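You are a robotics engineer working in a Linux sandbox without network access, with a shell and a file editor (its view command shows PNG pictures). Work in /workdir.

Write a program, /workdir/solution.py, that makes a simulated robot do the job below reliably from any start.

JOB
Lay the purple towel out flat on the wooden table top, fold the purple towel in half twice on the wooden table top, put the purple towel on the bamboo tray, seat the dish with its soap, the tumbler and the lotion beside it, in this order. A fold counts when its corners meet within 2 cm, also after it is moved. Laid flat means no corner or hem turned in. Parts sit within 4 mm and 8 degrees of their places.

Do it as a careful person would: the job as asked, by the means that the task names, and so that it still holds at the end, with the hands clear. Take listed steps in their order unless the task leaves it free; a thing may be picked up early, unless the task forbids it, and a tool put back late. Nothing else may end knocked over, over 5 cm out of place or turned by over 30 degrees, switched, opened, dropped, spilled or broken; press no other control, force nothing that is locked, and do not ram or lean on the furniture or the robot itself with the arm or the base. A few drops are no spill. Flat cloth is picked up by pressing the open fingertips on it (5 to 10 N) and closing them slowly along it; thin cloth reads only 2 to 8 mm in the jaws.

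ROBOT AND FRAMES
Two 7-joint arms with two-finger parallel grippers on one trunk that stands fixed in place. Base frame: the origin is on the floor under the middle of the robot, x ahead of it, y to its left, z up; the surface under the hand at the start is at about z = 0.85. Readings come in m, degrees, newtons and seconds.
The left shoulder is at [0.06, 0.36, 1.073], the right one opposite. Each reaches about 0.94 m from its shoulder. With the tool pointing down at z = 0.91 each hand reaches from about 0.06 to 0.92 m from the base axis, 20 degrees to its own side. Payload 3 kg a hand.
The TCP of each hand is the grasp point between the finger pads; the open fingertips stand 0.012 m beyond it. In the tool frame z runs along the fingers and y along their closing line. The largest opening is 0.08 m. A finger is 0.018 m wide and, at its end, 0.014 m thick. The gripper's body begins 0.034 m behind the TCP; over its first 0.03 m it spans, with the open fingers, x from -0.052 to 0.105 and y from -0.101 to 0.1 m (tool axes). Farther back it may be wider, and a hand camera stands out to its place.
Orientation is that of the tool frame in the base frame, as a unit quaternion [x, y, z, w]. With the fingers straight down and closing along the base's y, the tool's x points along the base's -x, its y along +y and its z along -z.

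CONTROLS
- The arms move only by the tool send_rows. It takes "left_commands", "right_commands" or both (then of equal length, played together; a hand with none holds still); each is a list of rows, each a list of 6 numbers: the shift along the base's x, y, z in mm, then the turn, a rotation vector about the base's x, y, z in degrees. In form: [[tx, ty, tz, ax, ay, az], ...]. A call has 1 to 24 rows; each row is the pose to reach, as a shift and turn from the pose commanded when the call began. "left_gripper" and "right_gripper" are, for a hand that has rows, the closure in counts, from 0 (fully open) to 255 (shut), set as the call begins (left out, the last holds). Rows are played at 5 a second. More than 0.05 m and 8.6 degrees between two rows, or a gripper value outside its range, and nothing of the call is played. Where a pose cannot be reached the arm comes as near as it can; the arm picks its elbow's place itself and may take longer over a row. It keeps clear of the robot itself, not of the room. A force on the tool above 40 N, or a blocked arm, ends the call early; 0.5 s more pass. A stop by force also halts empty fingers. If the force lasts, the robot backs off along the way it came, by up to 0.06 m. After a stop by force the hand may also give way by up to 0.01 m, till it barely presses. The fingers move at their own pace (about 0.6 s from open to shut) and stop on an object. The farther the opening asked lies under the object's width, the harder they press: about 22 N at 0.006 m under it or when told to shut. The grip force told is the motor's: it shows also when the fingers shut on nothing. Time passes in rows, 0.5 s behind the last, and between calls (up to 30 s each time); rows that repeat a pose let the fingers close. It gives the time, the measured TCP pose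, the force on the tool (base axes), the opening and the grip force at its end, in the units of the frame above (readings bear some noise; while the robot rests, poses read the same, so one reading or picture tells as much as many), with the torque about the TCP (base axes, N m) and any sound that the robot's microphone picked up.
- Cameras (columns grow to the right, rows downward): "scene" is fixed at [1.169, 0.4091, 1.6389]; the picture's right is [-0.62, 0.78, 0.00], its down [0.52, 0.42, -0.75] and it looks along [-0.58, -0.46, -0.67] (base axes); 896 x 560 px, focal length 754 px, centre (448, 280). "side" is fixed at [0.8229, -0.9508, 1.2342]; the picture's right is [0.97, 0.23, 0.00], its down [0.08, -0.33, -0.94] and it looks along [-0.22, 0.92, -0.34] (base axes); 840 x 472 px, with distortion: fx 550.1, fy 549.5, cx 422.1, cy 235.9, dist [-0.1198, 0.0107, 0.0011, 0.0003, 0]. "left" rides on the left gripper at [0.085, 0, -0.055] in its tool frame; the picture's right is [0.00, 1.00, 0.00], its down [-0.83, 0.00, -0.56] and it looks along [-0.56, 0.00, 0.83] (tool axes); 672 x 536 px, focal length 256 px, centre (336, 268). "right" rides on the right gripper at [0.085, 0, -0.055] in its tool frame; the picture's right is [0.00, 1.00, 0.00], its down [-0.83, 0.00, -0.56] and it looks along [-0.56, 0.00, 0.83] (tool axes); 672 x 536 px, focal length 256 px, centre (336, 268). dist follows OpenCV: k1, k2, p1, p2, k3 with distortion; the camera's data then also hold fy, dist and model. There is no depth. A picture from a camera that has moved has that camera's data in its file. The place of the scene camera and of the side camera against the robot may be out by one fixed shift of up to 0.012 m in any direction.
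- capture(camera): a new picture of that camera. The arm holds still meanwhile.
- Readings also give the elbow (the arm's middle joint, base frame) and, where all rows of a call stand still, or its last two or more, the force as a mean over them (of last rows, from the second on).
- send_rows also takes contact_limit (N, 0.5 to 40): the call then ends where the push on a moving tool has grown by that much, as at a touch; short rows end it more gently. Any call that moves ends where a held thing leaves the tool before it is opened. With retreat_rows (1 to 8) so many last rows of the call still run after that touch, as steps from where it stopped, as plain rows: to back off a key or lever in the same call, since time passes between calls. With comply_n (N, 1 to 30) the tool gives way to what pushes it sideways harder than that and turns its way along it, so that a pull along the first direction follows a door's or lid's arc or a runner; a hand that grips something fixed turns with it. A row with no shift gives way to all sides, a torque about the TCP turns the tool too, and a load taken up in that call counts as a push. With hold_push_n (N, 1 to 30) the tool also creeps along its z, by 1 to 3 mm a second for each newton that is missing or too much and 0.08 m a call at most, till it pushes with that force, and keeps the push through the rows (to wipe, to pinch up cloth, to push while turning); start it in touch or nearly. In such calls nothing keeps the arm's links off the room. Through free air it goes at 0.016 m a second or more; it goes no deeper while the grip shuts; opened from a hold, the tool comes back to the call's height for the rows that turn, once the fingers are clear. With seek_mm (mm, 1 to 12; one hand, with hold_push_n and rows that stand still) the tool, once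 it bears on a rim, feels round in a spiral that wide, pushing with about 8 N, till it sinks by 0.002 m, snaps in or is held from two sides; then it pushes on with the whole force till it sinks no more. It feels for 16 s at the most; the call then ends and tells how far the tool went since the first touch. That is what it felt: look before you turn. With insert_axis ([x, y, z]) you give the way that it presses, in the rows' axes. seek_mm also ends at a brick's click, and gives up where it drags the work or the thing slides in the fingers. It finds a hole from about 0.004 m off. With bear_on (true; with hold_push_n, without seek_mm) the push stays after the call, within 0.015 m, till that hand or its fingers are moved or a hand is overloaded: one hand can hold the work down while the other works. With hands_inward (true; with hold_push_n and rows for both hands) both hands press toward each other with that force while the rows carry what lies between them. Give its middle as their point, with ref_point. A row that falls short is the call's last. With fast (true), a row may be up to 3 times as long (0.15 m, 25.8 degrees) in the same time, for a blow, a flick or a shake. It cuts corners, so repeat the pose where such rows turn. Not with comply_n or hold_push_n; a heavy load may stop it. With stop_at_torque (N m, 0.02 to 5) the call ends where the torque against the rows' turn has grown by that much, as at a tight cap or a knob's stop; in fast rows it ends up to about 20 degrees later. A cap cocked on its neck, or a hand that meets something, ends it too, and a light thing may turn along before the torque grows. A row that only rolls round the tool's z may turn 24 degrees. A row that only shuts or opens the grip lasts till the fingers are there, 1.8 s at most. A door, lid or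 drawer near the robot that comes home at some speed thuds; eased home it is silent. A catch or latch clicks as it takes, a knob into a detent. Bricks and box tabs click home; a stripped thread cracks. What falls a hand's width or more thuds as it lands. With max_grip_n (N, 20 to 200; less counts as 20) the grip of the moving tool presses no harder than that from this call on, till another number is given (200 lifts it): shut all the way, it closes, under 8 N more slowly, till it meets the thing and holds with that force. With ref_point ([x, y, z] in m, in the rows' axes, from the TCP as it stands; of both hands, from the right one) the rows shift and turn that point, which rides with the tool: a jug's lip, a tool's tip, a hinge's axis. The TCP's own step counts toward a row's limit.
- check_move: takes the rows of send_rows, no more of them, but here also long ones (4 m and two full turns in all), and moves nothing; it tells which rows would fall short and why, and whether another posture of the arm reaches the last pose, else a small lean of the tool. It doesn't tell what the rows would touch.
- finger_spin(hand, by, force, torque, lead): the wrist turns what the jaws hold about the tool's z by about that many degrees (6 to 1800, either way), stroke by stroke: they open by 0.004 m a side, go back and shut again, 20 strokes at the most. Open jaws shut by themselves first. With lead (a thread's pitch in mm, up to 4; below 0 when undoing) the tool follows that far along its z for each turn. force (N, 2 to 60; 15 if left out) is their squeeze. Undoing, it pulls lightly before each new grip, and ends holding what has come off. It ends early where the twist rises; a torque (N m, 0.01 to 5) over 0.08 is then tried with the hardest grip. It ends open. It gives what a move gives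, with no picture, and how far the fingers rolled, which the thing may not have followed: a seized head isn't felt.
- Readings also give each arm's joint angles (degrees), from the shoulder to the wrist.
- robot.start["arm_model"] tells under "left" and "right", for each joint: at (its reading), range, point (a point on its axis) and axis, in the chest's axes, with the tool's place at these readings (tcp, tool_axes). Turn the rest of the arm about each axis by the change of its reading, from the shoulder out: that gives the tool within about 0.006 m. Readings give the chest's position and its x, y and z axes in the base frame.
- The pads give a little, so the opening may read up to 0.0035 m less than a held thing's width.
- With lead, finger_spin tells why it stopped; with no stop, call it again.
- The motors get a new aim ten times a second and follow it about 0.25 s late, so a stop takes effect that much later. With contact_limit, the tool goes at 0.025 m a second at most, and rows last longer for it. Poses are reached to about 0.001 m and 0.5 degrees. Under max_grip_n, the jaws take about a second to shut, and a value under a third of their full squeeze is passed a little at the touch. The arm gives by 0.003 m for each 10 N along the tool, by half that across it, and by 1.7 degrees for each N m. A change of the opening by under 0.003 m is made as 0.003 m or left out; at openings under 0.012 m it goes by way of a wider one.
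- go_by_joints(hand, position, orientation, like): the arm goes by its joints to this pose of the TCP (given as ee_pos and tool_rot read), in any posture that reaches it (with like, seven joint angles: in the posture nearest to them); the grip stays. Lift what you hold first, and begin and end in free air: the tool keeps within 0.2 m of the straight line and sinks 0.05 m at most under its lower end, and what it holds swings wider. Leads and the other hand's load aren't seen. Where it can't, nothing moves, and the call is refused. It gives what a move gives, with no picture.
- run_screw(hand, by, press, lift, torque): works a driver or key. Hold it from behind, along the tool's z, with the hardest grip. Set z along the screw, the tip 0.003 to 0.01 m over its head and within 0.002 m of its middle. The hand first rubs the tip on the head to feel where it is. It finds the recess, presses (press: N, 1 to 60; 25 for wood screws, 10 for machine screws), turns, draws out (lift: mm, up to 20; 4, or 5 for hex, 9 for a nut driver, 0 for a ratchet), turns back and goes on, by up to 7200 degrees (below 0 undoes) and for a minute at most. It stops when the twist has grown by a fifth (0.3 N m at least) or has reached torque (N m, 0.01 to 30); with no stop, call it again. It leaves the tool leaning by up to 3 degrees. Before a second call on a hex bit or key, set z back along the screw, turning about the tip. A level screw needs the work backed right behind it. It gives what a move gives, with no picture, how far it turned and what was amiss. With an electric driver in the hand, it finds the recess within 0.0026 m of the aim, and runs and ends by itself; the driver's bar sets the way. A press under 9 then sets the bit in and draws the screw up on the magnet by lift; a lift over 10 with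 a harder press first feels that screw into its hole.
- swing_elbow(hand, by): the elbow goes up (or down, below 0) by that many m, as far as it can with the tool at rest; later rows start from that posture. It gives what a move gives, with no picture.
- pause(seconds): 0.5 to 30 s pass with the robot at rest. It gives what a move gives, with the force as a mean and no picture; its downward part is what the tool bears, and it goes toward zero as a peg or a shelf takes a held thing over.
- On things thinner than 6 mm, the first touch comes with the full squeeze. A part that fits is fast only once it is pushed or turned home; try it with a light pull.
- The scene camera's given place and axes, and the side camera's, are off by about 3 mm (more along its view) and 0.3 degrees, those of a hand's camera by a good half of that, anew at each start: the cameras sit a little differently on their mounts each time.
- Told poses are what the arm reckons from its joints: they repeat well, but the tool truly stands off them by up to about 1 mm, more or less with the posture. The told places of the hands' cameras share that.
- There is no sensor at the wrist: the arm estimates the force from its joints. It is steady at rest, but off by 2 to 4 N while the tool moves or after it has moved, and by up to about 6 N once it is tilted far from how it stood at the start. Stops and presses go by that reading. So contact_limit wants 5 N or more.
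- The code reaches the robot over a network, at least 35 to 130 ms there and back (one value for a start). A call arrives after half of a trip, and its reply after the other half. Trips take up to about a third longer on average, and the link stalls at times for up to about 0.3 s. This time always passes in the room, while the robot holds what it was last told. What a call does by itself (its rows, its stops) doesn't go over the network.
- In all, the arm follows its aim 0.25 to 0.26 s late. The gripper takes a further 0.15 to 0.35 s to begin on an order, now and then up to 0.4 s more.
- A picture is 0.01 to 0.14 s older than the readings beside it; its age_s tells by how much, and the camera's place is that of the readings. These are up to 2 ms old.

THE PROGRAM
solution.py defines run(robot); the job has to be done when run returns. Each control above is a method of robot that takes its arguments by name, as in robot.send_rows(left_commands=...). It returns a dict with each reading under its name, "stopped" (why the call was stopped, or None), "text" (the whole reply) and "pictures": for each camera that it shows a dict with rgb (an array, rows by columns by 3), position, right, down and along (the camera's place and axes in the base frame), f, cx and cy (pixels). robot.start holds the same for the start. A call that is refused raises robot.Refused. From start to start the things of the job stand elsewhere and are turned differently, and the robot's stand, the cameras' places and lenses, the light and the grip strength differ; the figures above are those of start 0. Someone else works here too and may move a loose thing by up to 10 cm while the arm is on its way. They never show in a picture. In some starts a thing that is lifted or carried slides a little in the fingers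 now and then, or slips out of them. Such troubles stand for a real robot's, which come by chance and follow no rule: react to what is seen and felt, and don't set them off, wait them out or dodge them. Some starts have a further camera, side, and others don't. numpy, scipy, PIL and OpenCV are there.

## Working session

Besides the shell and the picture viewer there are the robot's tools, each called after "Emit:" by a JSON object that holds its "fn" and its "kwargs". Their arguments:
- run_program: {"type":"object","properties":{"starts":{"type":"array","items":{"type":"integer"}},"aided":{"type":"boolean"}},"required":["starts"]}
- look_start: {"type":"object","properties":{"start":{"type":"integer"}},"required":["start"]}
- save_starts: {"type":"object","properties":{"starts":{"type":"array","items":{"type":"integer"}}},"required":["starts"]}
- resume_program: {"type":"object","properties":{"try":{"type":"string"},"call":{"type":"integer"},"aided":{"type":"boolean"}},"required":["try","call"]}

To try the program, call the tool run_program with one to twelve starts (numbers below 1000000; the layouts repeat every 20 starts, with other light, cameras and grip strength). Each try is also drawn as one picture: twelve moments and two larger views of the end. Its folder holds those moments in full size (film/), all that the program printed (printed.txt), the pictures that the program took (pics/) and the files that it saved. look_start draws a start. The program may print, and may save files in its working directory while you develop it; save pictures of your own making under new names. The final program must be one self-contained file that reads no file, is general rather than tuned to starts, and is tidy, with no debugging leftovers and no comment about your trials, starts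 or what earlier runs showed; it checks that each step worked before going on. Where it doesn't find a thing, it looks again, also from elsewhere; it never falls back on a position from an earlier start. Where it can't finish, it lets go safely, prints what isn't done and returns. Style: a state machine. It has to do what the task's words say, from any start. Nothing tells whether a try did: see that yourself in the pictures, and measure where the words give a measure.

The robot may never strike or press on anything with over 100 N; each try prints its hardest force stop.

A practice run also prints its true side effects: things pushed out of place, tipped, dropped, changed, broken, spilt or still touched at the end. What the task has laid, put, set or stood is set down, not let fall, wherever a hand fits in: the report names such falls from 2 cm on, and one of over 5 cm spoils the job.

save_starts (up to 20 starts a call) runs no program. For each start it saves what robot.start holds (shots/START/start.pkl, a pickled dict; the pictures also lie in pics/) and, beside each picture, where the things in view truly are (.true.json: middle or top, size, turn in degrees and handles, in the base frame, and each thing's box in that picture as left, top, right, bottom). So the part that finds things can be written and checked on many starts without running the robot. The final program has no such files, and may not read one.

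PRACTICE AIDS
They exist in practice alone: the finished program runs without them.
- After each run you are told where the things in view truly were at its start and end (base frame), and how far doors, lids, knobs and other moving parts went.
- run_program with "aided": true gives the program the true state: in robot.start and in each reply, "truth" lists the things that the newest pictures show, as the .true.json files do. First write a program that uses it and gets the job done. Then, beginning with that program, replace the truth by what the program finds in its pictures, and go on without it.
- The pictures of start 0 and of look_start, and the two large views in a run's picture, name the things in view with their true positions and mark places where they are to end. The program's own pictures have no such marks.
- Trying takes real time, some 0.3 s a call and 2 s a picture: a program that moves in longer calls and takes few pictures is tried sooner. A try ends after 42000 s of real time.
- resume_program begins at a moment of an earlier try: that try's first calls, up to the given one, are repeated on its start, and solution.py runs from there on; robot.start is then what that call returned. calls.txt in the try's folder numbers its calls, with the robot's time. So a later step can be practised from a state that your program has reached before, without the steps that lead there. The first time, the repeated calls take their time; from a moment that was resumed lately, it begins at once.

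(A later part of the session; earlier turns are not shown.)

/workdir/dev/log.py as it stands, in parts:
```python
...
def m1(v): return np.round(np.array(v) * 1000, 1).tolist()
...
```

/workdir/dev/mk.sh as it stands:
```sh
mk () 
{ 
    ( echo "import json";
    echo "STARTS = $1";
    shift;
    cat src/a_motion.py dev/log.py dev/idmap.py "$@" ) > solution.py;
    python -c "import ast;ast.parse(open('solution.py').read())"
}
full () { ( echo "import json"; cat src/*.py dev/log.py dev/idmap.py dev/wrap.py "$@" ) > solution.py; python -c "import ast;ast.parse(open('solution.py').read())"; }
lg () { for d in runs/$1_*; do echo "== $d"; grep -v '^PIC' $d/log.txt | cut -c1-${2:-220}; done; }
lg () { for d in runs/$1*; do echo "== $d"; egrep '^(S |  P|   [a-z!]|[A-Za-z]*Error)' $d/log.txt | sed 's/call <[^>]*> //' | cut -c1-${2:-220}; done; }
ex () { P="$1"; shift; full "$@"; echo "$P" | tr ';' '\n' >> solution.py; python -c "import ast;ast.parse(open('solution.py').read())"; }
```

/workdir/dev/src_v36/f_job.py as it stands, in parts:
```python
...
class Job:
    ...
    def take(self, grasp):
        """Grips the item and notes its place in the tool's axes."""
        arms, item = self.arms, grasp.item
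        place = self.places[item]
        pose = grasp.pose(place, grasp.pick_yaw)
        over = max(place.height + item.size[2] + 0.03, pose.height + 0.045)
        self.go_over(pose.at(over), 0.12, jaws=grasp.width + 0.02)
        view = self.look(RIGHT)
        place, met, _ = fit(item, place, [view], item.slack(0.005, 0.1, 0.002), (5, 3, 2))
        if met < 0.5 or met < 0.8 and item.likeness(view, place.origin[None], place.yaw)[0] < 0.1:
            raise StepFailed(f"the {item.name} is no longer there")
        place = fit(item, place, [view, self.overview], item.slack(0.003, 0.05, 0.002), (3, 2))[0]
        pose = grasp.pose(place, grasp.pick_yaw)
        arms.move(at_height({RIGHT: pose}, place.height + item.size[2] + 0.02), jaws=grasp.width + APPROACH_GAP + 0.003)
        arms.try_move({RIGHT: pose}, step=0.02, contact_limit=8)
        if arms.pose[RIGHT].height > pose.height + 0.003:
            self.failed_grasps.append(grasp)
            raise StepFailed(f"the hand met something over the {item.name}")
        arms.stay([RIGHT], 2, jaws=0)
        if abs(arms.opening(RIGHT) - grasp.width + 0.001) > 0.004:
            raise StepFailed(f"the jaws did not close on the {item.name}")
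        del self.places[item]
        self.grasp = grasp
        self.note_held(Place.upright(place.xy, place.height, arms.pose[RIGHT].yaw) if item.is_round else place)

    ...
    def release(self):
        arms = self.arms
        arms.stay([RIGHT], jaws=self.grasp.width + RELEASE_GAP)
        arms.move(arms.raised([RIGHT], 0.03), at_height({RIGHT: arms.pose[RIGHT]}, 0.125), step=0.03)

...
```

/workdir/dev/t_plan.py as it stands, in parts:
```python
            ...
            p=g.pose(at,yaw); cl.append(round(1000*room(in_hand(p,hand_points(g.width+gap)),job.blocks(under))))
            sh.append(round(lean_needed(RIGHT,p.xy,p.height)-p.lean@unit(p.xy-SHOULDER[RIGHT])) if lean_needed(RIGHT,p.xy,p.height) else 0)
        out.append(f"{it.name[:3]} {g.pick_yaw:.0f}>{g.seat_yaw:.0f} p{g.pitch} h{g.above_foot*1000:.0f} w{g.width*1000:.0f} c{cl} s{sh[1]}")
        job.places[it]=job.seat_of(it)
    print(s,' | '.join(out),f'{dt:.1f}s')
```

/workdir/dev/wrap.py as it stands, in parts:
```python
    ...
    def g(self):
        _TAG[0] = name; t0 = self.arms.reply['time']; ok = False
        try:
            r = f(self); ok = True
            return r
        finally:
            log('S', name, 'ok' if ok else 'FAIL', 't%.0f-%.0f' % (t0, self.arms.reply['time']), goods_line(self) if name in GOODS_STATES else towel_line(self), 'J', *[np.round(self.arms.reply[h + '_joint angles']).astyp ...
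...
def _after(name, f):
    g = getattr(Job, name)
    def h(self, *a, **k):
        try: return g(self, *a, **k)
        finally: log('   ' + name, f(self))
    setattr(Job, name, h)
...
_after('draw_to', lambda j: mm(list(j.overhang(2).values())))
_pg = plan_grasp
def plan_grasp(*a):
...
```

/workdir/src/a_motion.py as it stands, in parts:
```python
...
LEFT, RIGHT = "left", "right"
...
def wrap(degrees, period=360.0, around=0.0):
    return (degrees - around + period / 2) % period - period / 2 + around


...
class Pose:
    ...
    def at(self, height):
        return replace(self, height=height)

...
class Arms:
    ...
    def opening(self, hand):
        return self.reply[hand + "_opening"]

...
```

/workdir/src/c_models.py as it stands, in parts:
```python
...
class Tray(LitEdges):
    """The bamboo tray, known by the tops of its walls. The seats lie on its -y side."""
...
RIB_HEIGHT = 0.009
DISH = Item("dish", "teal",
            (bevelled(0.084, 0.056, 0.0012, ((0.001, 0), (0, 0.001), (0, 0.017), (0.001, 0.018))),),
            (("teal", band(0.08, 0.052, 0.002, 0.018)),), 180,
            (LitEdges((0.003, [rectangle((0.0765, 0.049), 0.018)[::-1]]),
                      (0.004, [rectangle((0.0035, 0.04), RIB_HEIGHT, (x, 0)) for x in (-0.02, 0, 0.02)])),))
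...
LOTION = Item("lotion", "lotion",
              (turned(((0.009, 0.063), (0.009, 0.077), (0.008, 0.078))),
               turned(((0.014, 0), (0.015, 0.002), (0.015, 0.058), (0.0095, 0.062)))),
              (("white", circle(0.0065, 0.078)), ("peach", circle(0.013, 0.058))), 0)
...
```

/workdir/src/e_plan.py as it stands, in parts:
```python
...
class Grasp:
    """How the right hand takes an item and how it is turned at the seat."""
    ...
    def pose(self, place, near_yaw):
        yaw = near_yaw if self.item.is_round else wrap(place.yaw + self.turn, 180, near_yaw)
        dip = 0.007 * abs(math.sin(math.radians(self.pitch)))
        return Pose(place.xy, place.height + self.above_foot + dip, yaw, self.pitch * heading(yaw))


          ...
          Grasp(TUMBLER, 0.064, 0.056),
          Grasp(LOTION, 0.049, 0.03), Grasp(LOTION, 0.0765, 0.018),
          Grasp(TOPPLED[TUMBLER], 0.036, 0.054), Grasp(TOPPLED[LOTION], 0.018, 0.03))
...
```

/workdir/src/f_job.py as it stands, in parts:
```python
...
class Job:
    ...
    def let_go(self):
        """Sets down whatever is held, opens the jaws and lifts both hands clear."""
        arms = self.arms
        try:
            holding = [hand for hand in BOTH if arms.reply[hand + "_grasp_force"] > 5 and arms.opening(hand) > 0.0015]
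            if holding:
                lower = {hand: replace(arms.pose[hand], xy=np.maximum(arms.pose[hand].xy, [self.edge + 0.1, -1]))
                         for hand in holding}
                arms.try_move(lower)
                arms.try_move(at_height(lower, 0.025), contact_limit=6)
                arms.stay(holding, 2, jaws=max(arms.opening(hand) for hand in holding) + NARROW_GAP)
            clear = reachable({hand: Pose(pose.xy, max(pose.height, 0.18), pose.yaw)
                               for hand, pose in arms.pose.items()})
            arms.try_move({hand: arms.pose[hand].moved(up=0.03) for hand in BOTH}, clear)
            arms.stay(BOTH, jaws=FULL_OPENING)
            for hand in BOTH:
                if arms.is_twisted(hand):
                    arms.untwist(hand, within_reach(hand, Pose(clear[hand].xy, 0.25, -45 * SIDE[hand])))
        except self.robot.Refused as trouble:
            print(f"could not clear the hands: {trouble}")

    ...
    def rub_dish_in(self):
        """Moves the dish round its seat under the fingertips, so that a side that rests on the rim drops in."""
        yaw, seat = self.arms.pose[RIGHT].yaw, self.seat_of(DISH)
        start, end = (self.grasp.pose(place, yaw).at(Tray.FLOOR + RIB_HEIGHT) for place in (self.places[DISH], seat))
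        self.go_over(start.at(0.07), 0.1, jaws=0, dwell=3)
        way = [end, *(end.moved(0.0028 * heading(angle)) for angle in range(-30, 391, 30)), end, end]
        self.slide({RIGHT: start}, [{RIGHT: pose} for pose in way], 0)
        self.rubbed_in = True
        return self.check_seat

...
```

```bash
cd /workdir; grep -v '^PIC' runs/040_start142/log.txt | grep -v 'force on the tool changed' | sed 's/ J \[.*//; s/\.0\b//g' | cut -c1-170
```

```text
S check_seat ok t175-178 dish [-70, -108, 18] y90 | soap [-203, 19, 17] y-54 | tumbler [-218, -71, 44] y179 | lotion [-200, -129, 44] y-89
   !! t181 stopped in row 2 (right hand): the force on the tool passed its limit at 40 N (the reading []
S rub_dish_in FAIL t178-181 dish [-70, -108, 18] y90 | soap [-203, 19, 17] y-54 | tumbler [-218, -71, 44] y179 | lotion [-200, -129, 44] y-89
  P rub_dish_in: stopped in row 2 (right hand): the force on the tool passed its limit at 40 N (the readings are from after the stop); the commanded pose is now the measu
S find_item ok t188-191 dish [-70, -108, 18] y90 | soap [-203, 19, 17] y-54 | tumbler [-218, -71, 44] y179 | lotion [-200, -129, 44] y-89
   grasp dish h 0.02 p 0 1>-0 gap 0.008
S take_item ok t191-199 dish [-70, -108, 18] y90 | soap [-203, 19, 17] y-54 | tumbler [-218, -71, 44] y179 | lotion [-200, -129, 44] y-89
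   held dish met 0.56 off [1, -1, 0.4] tilt 1.1
   lower [-0, 0, -1] True
S put_item ok t199-208 dish [-71, -107, 32] y89 | soap [-203, 19, 17] y-54 | tumbler [-218, -71, 44] y179 | lotion [-200, -129, 44] y-89
S check_seat ok t208-210 dish [-70, -108, 18] y89 | soap [-203, 19, 17] y-54 | tumbler [-218, -71, 44] y179 | lotion [-200, -129, 44] y-89
S rub_dish_in ok t210-220 dish [-70, -108, 18] y89 | soap [-203, 19, 17] y-54 | tumbler [-218, -71, 44] y179 | lotion [-200, -129, 44] y-89
S check_seat ok t220-222 dish [-69, -108, 15] y90 | soap [-203, 19, 17] y-54 | tumbler [-218, -71, 44] y179 | lotion [-200, -129, 44] y-89
S find_item ok t222-225 dish [-69, -108, 15] y90 | soap [-203, 19, 17] y-54 | tumbler [-218, -71, 44] y179 | lotion [-200, -129, 44] y-89
   grasp soap h 0.025 p 0 36>-0 gap 0.015
S take_item ok t225-232 dish [-69, -108, 15] y90 | soap [-203, 19, 17] y-54 | tumbler [-218, -71, 44] y179 | lotion [-200, -129, 44] y-89
   held soap met 0.81 off [-0.2, 0.2, 0.8] tilt 0.8
   lower [0.3, -0.6, 0.1] True
S put_item ok t232-243 dish [-69, -108, 15] y90 | soap [-69, -108, 44] y-89 | tumbler [-218, -71, 44] y179 | lotion [-200, -129, 44] y-89
S check_seat ok t243-246 dish [-69, -108, 15] y90 | soap [-70, -107, 27] y-89 | tumbler [-218, -71, 44] y179 | lotion [-200, -129, 44] y-89
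S find_item ok t246-248 dish [-69, -108, 15] y90 | soap [-70, -107, 27] y-89 | tumbler [-218, -71, 44] y179 | lotion [-200, -129, 44] y-89
   grasp tumbler h 0.064 p 0 60>60 gap 0.015
S take_item ok t248-257 dish [-69, -108, 15] y90 | soap [-70, -107, 27] y-89 | tumbler [-218, -71, 44] y179 | lotion [-200, -129, 44] y-89
   held tumbler met 0.74 off [-0.7, 0.4, -1.2] tilt 0.5
   lower [-0.1, -0.5, 0.3] True
S put_item ok t257-267 dish [-69, -108, 15] y90 | soap [-70, -107, 27] y-89 | tumbler [19, -108, 61] y178 | lotion [-200, -129, 44] y-89
S check_seat ok t267-269 dish [-69, -108, 15] y90 | soap [-70, -107, 27] y-89 | tumbler [18, -108, 45] y178 | lotion [-200, -129, 44] y-89
S find_item ok t269-273 dish [-69, -108, 15] y90 | soap [-70, -107, 27] y-89 | tumbler [18, -108, 45] y178 | lotion [-200, -129, 44] y-89
   grasp lotion h 0.049 p 0 150>150 gap 0.015
S take_item ok t273-285 dish [-69, -108, 15] y90 | soap [-70, -107, 27] y-89 | tumbler [18, -108, 45] y178 | lotion [-200, -129, 44] y-89
   !! t290 stopped in row 17 (right hand): the held thing left the tool; the commanded pose is now th []
S put_item FAIL t285-290 dish [-69, -108, 15] y90 | soap [-70, -107, 27] y-89 | tumbler [18, -108, 45] y178 | lotion [-200, -129, 44] y-89
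  P put_item: stopped in row 17 (right hand): the held thing left the tool; the commanded pose is now the measured one
S find_item ok t301-304 dish [-69, -108, 15] y90 | soap [-70, -107, 27] y-89 | tumbler [18, -108, 45] y178 | lotion [88, -107, 45] y-83
S check_seat ok t304-307 dish [-69, -108, 15] y90 | soap [-70, -107, 27] y-89 | tumbler [18, -108, 45] y178 | lotion [88, -107, 45] y-83
S review ok t307-310 dish [-69, -108, 15] y90 | soap [-70, -107, 27] y-89 | tumbler [18, -108, 45] y178 | lotion [88, -107, 45] y-83
  P Done.
```

```bash
cd /workdir && python - <<'E'
def sub(f,a,b,n=1):
    s=open(f).read(); assert s.count(a)==n,(f,a,s.count(a)); open(f,'w').write(s.replace(a,b))
J='src/f_job.py'
sub(J,'''        start, end = (self.grasp.pose(place, yaw).at(Tray.FLOOR + RIB_HEIGHT) for place in (self.places[DISH], seat))
''','''        over_ribs = Tray.FLOOR + RIB_HEIGHT + 0.007
        start, end = (self.grasp.pose(place, yaw).at(over_ribs) for place in (self.places[DISH], seat))
''')
s=open('dev/t_plan.py').read()
s=s.replace('APPROACH_GAP','g.gap').replace('RELEASE_GAP','NARROW_GAP')
i=s.index('            sh.append('); j=s.index('        out.append(')
s=s[:i]+s[j:].replace(' s{sh[1]}',' g{g.gap*1000:.0f}').replace(' w{g.width*1000:.0f}','').replace(",f'{dt:.1f}s'",'')
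open('dev/t_plan.py','w').write(s)
E
python dev/t_plan.py; source dev/mk.sh; full
```

```text
0 dis -89>0 p0 h20 c[14, 4] g15 | soa 36>0 p-20 h25 c[4, 10] g15 | tum 30>30 p0 h64 c[20, 22] g15 | lot 150>150 p-20 h76 c[73, 17] g15
1 dis 88>0 p-10 h20 c[10, 4] g15 | soa 33>0 p-30 h25 c[12, 10] g15 | tum 60>60 p0 h64 c[20, 19] g15 | lot 150>150 p0 h49 c[47, 5] g15
2 dis -89>0 p0 h20 c[14, 4] g15 | soa 36>0 p0 h25 c[9, 10] g15 | tum 60>60 p0 h64 c[17, 19] g15 | lot 150>150 p0 h49 c[43, 5] g15
3 dis 88>0 p-10 h20 c[10, 4] g15 | soa 33>0 p-30 h25 c[12, 10] g15 | tum 60>60 p0 h64 c[20, 19] g15 | lot 150>150 p0 h49 c[45, 5] g15
4 dis 87>0 p0 h20 c[14, 4] g15 | soa 32>0 p-30 h25 c[12, 10] g15 | tum 60>60 p0 h64 c[20, 19] g15 | lot 150>150 p0 h49 c[43, 5] g15
5 dis 94>0 p-10 h20 c[15, 4] g15 | soa 39>0 p-30 h25 c[11, 10] g15 | tum 60>60 p0 h64 c[20, 19] g15 | lot 150>150 p-10 h76 c[49, 20] g15
6 dis 85>0 p0 h20 c[13, 4] g15 | soa 30>0 p-30 h25 c[12, 10] g15 | tum 60>60 p0 h64 c[20, 19] g15 | lot 150>150 p0 h49 c[43, 5] g15
7 dis -87>0 p0 h20 c[14, 4] g15 | soa 38>0 p-30 h25 c[11, 10] g15 | tum 60>60 p0 h64 c[20, 19] g15 | lot 150>150 p0 h49 c[47, 5] g15
8 dis 90>0 p-20 h20 c[6, 4] g15 | soa 35>0 p-30 h25 c[10, 10] g15 | tum 90>90 p0 h64 c[21, 19] g15 | lot 150>150 p0 h49 c[21, 5] g15
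9 dis 89>0 p0 h20 c[14, 4] g15 | soa 34>0 p-30 h25 c[12, 10] g15 | tum 60>60 p0 h64 c[20, 19] g15 | lot 150>150 p0 h49 c[46, 5] g15
10 dis 87>0 p0 h20 c[14, 4] g15 | soa 32>0 p-30 h25 c[13, 10] g15 | tum 60>60 p0 h64 c[20, 19] g15 | lot 150>150 p0 h49 c[43, 5] g15
11 dis 87>0 p0 h20 c[14, 4] g15 | soa 32>0 p-30 h25 c[12, 10] g15 | tum 60>60 p0 h64 c[20, 19] g15 | lot 150>150 p0 h49 c[43, 5] g15
12 dis 87>0 p0 h20 c[14, 4] g15 | soa 32>0 p-20 h25 c[5, 10] g15 | tum 60>60 p0 h64 c[20, 19] g15 | lot 150>150 p-30 h76 c[60, 9] g15
13 dis -88>0 p0 h20 c[15, 4] g15 | soa -82>-90 p0 h25 c[19, 2] g15 | tum 60>60 p0 h64 c[22, 19] g15 | lot 150>150 p0 h49 c[43, 5] g15
14 dis -88>0 p0 h20 c[14, 4] g15 | soa 37>0 p-30 h25 c[12, 10] g15 | tum 60>60 p0 h64 c[20, 19] g15 | lot 150>150 p-10 h76 c[61, 20] g15
15 dis 89>0 p-10 h20 c[10, 4] g15 | soa 34>0 p-30 h25 c[12, 10] g15 | tum 60>60 p0 h64 c[20, 19] g15 | lot 150>150 p0 h49 c[43, 5] g15
16 dis 88>0 p0 h20 c[14, 4] g15 | soa 33>0 p-30 h25 c[13, 10] g15 | tum 60>60 p0 h64 c[20, 19] g15 | lot 150>150 p0 h49 c[49, 5] g15
17 dis 88>0 p-10 h20 c[10, 4] g15 | soa 33>0 p-20 h25 c[5, 10] g15 | tum 60>60 p0 h64 c[20, 19] g15 | lot 150>150 p-20 h76 c[53, 17] g15
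18 dis 86>0 p0 h20 c[14, 4] g15 | soa 31>0 p-30 h25 c[12, 10] g15 | tum 60>60 p0 h64 c[20, 19] g15 | lot 150>150 p0 h49 c[43, 5] g15
19 dis -90>0 p0 h20 c[15, 4] g15 | soa 35>0 p-30 h25 c[12, 10] g15 | tum 60>60 p0 h64 c[20, 19] g15 | lot 150>150 p0 h49 c[49, 5] g15
```

```bash
cd /workdir && python - <<'E'
def sub(f,a,b,n=1):
    s=open(f).read(); assert s.count(a)==n,(f,a,s.count(a)); open(f,'w').write(s.replace(a,b))
sub('src/e_plan.py','Grasp(LOTION, 0.049, 0.03), ','Grasp(LOTION, 0.049, 0.03), Grasp(LOTION, 0.057, 0.03), ')
sub('dev/wrap.py','_pg = plan_grasp',"_after('take', lambda j: '%s F %s' % (m1(j.arms.opening(RIGHT)), j.arms.reply['right_grasp_force']))\n_pg = plan_grasp")
E
python dev/t_plan.py | sed 's/dis.*| lot/lot/' | grep -v h49; source dev/mk.sh; full; cat dev/brief.py
```

```text
0 lot 150>150 p-20 h76 c[73, 17] g15
12 lot 150>150 p-30 h76 c[60, 9] g15
17 lot 150>150 p-20 h76 c[53, 17] g15
"""python dev/brief.py RUN  -> failures and fold offsets per start"""
import sys,glob,re
for d in sorted(glob.glob(f'runs/{sys.argv[1]}*')):
    L=[l.rstrip() for l in open(d+'/log.txt') if not l.startswith('PIC')]
    print('==',d.split('/')[-1]); last=None;n=0
    for l in L:
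        m=re.match(r'S (fold_once|fold_twice|check_bay) (\w+) (t\S+) c0 (\[.*?\]) rel (\[\[.*\]\]) d01.* max (\d+) xy (\d+) top (\d+) open (\S+)',l); o=None
        if m and m[2]=='ok':
            r=eval(m[5]); xy=lambda a,b=(0,0,0):(a[0]-b[0],a[1]-b[1])
            o=f'  {m[1]} c1-c0 {xy(r[0])} c2-c3 {xy(r[1],r[2])}'+('' if m[1]=='fold_once' else f' c0-c3 {xy((0,0),r[2])} c1-c2 {xy(r[0],r[1])} xy {m[7]} 3d {m[6]} top {m[8]} open {m[9]}')
        elif l.startswith('  P') or 'Error' in l or l.startswith('   !!') and 'as much as was asked' not in l: o=re.sub(r't\d+ ','',l)[:170]
        if o and o==last: n+=1; continue
        if o:
            if n: print(f'     (x{n+1})')
            print(o); last=o; n=0
```

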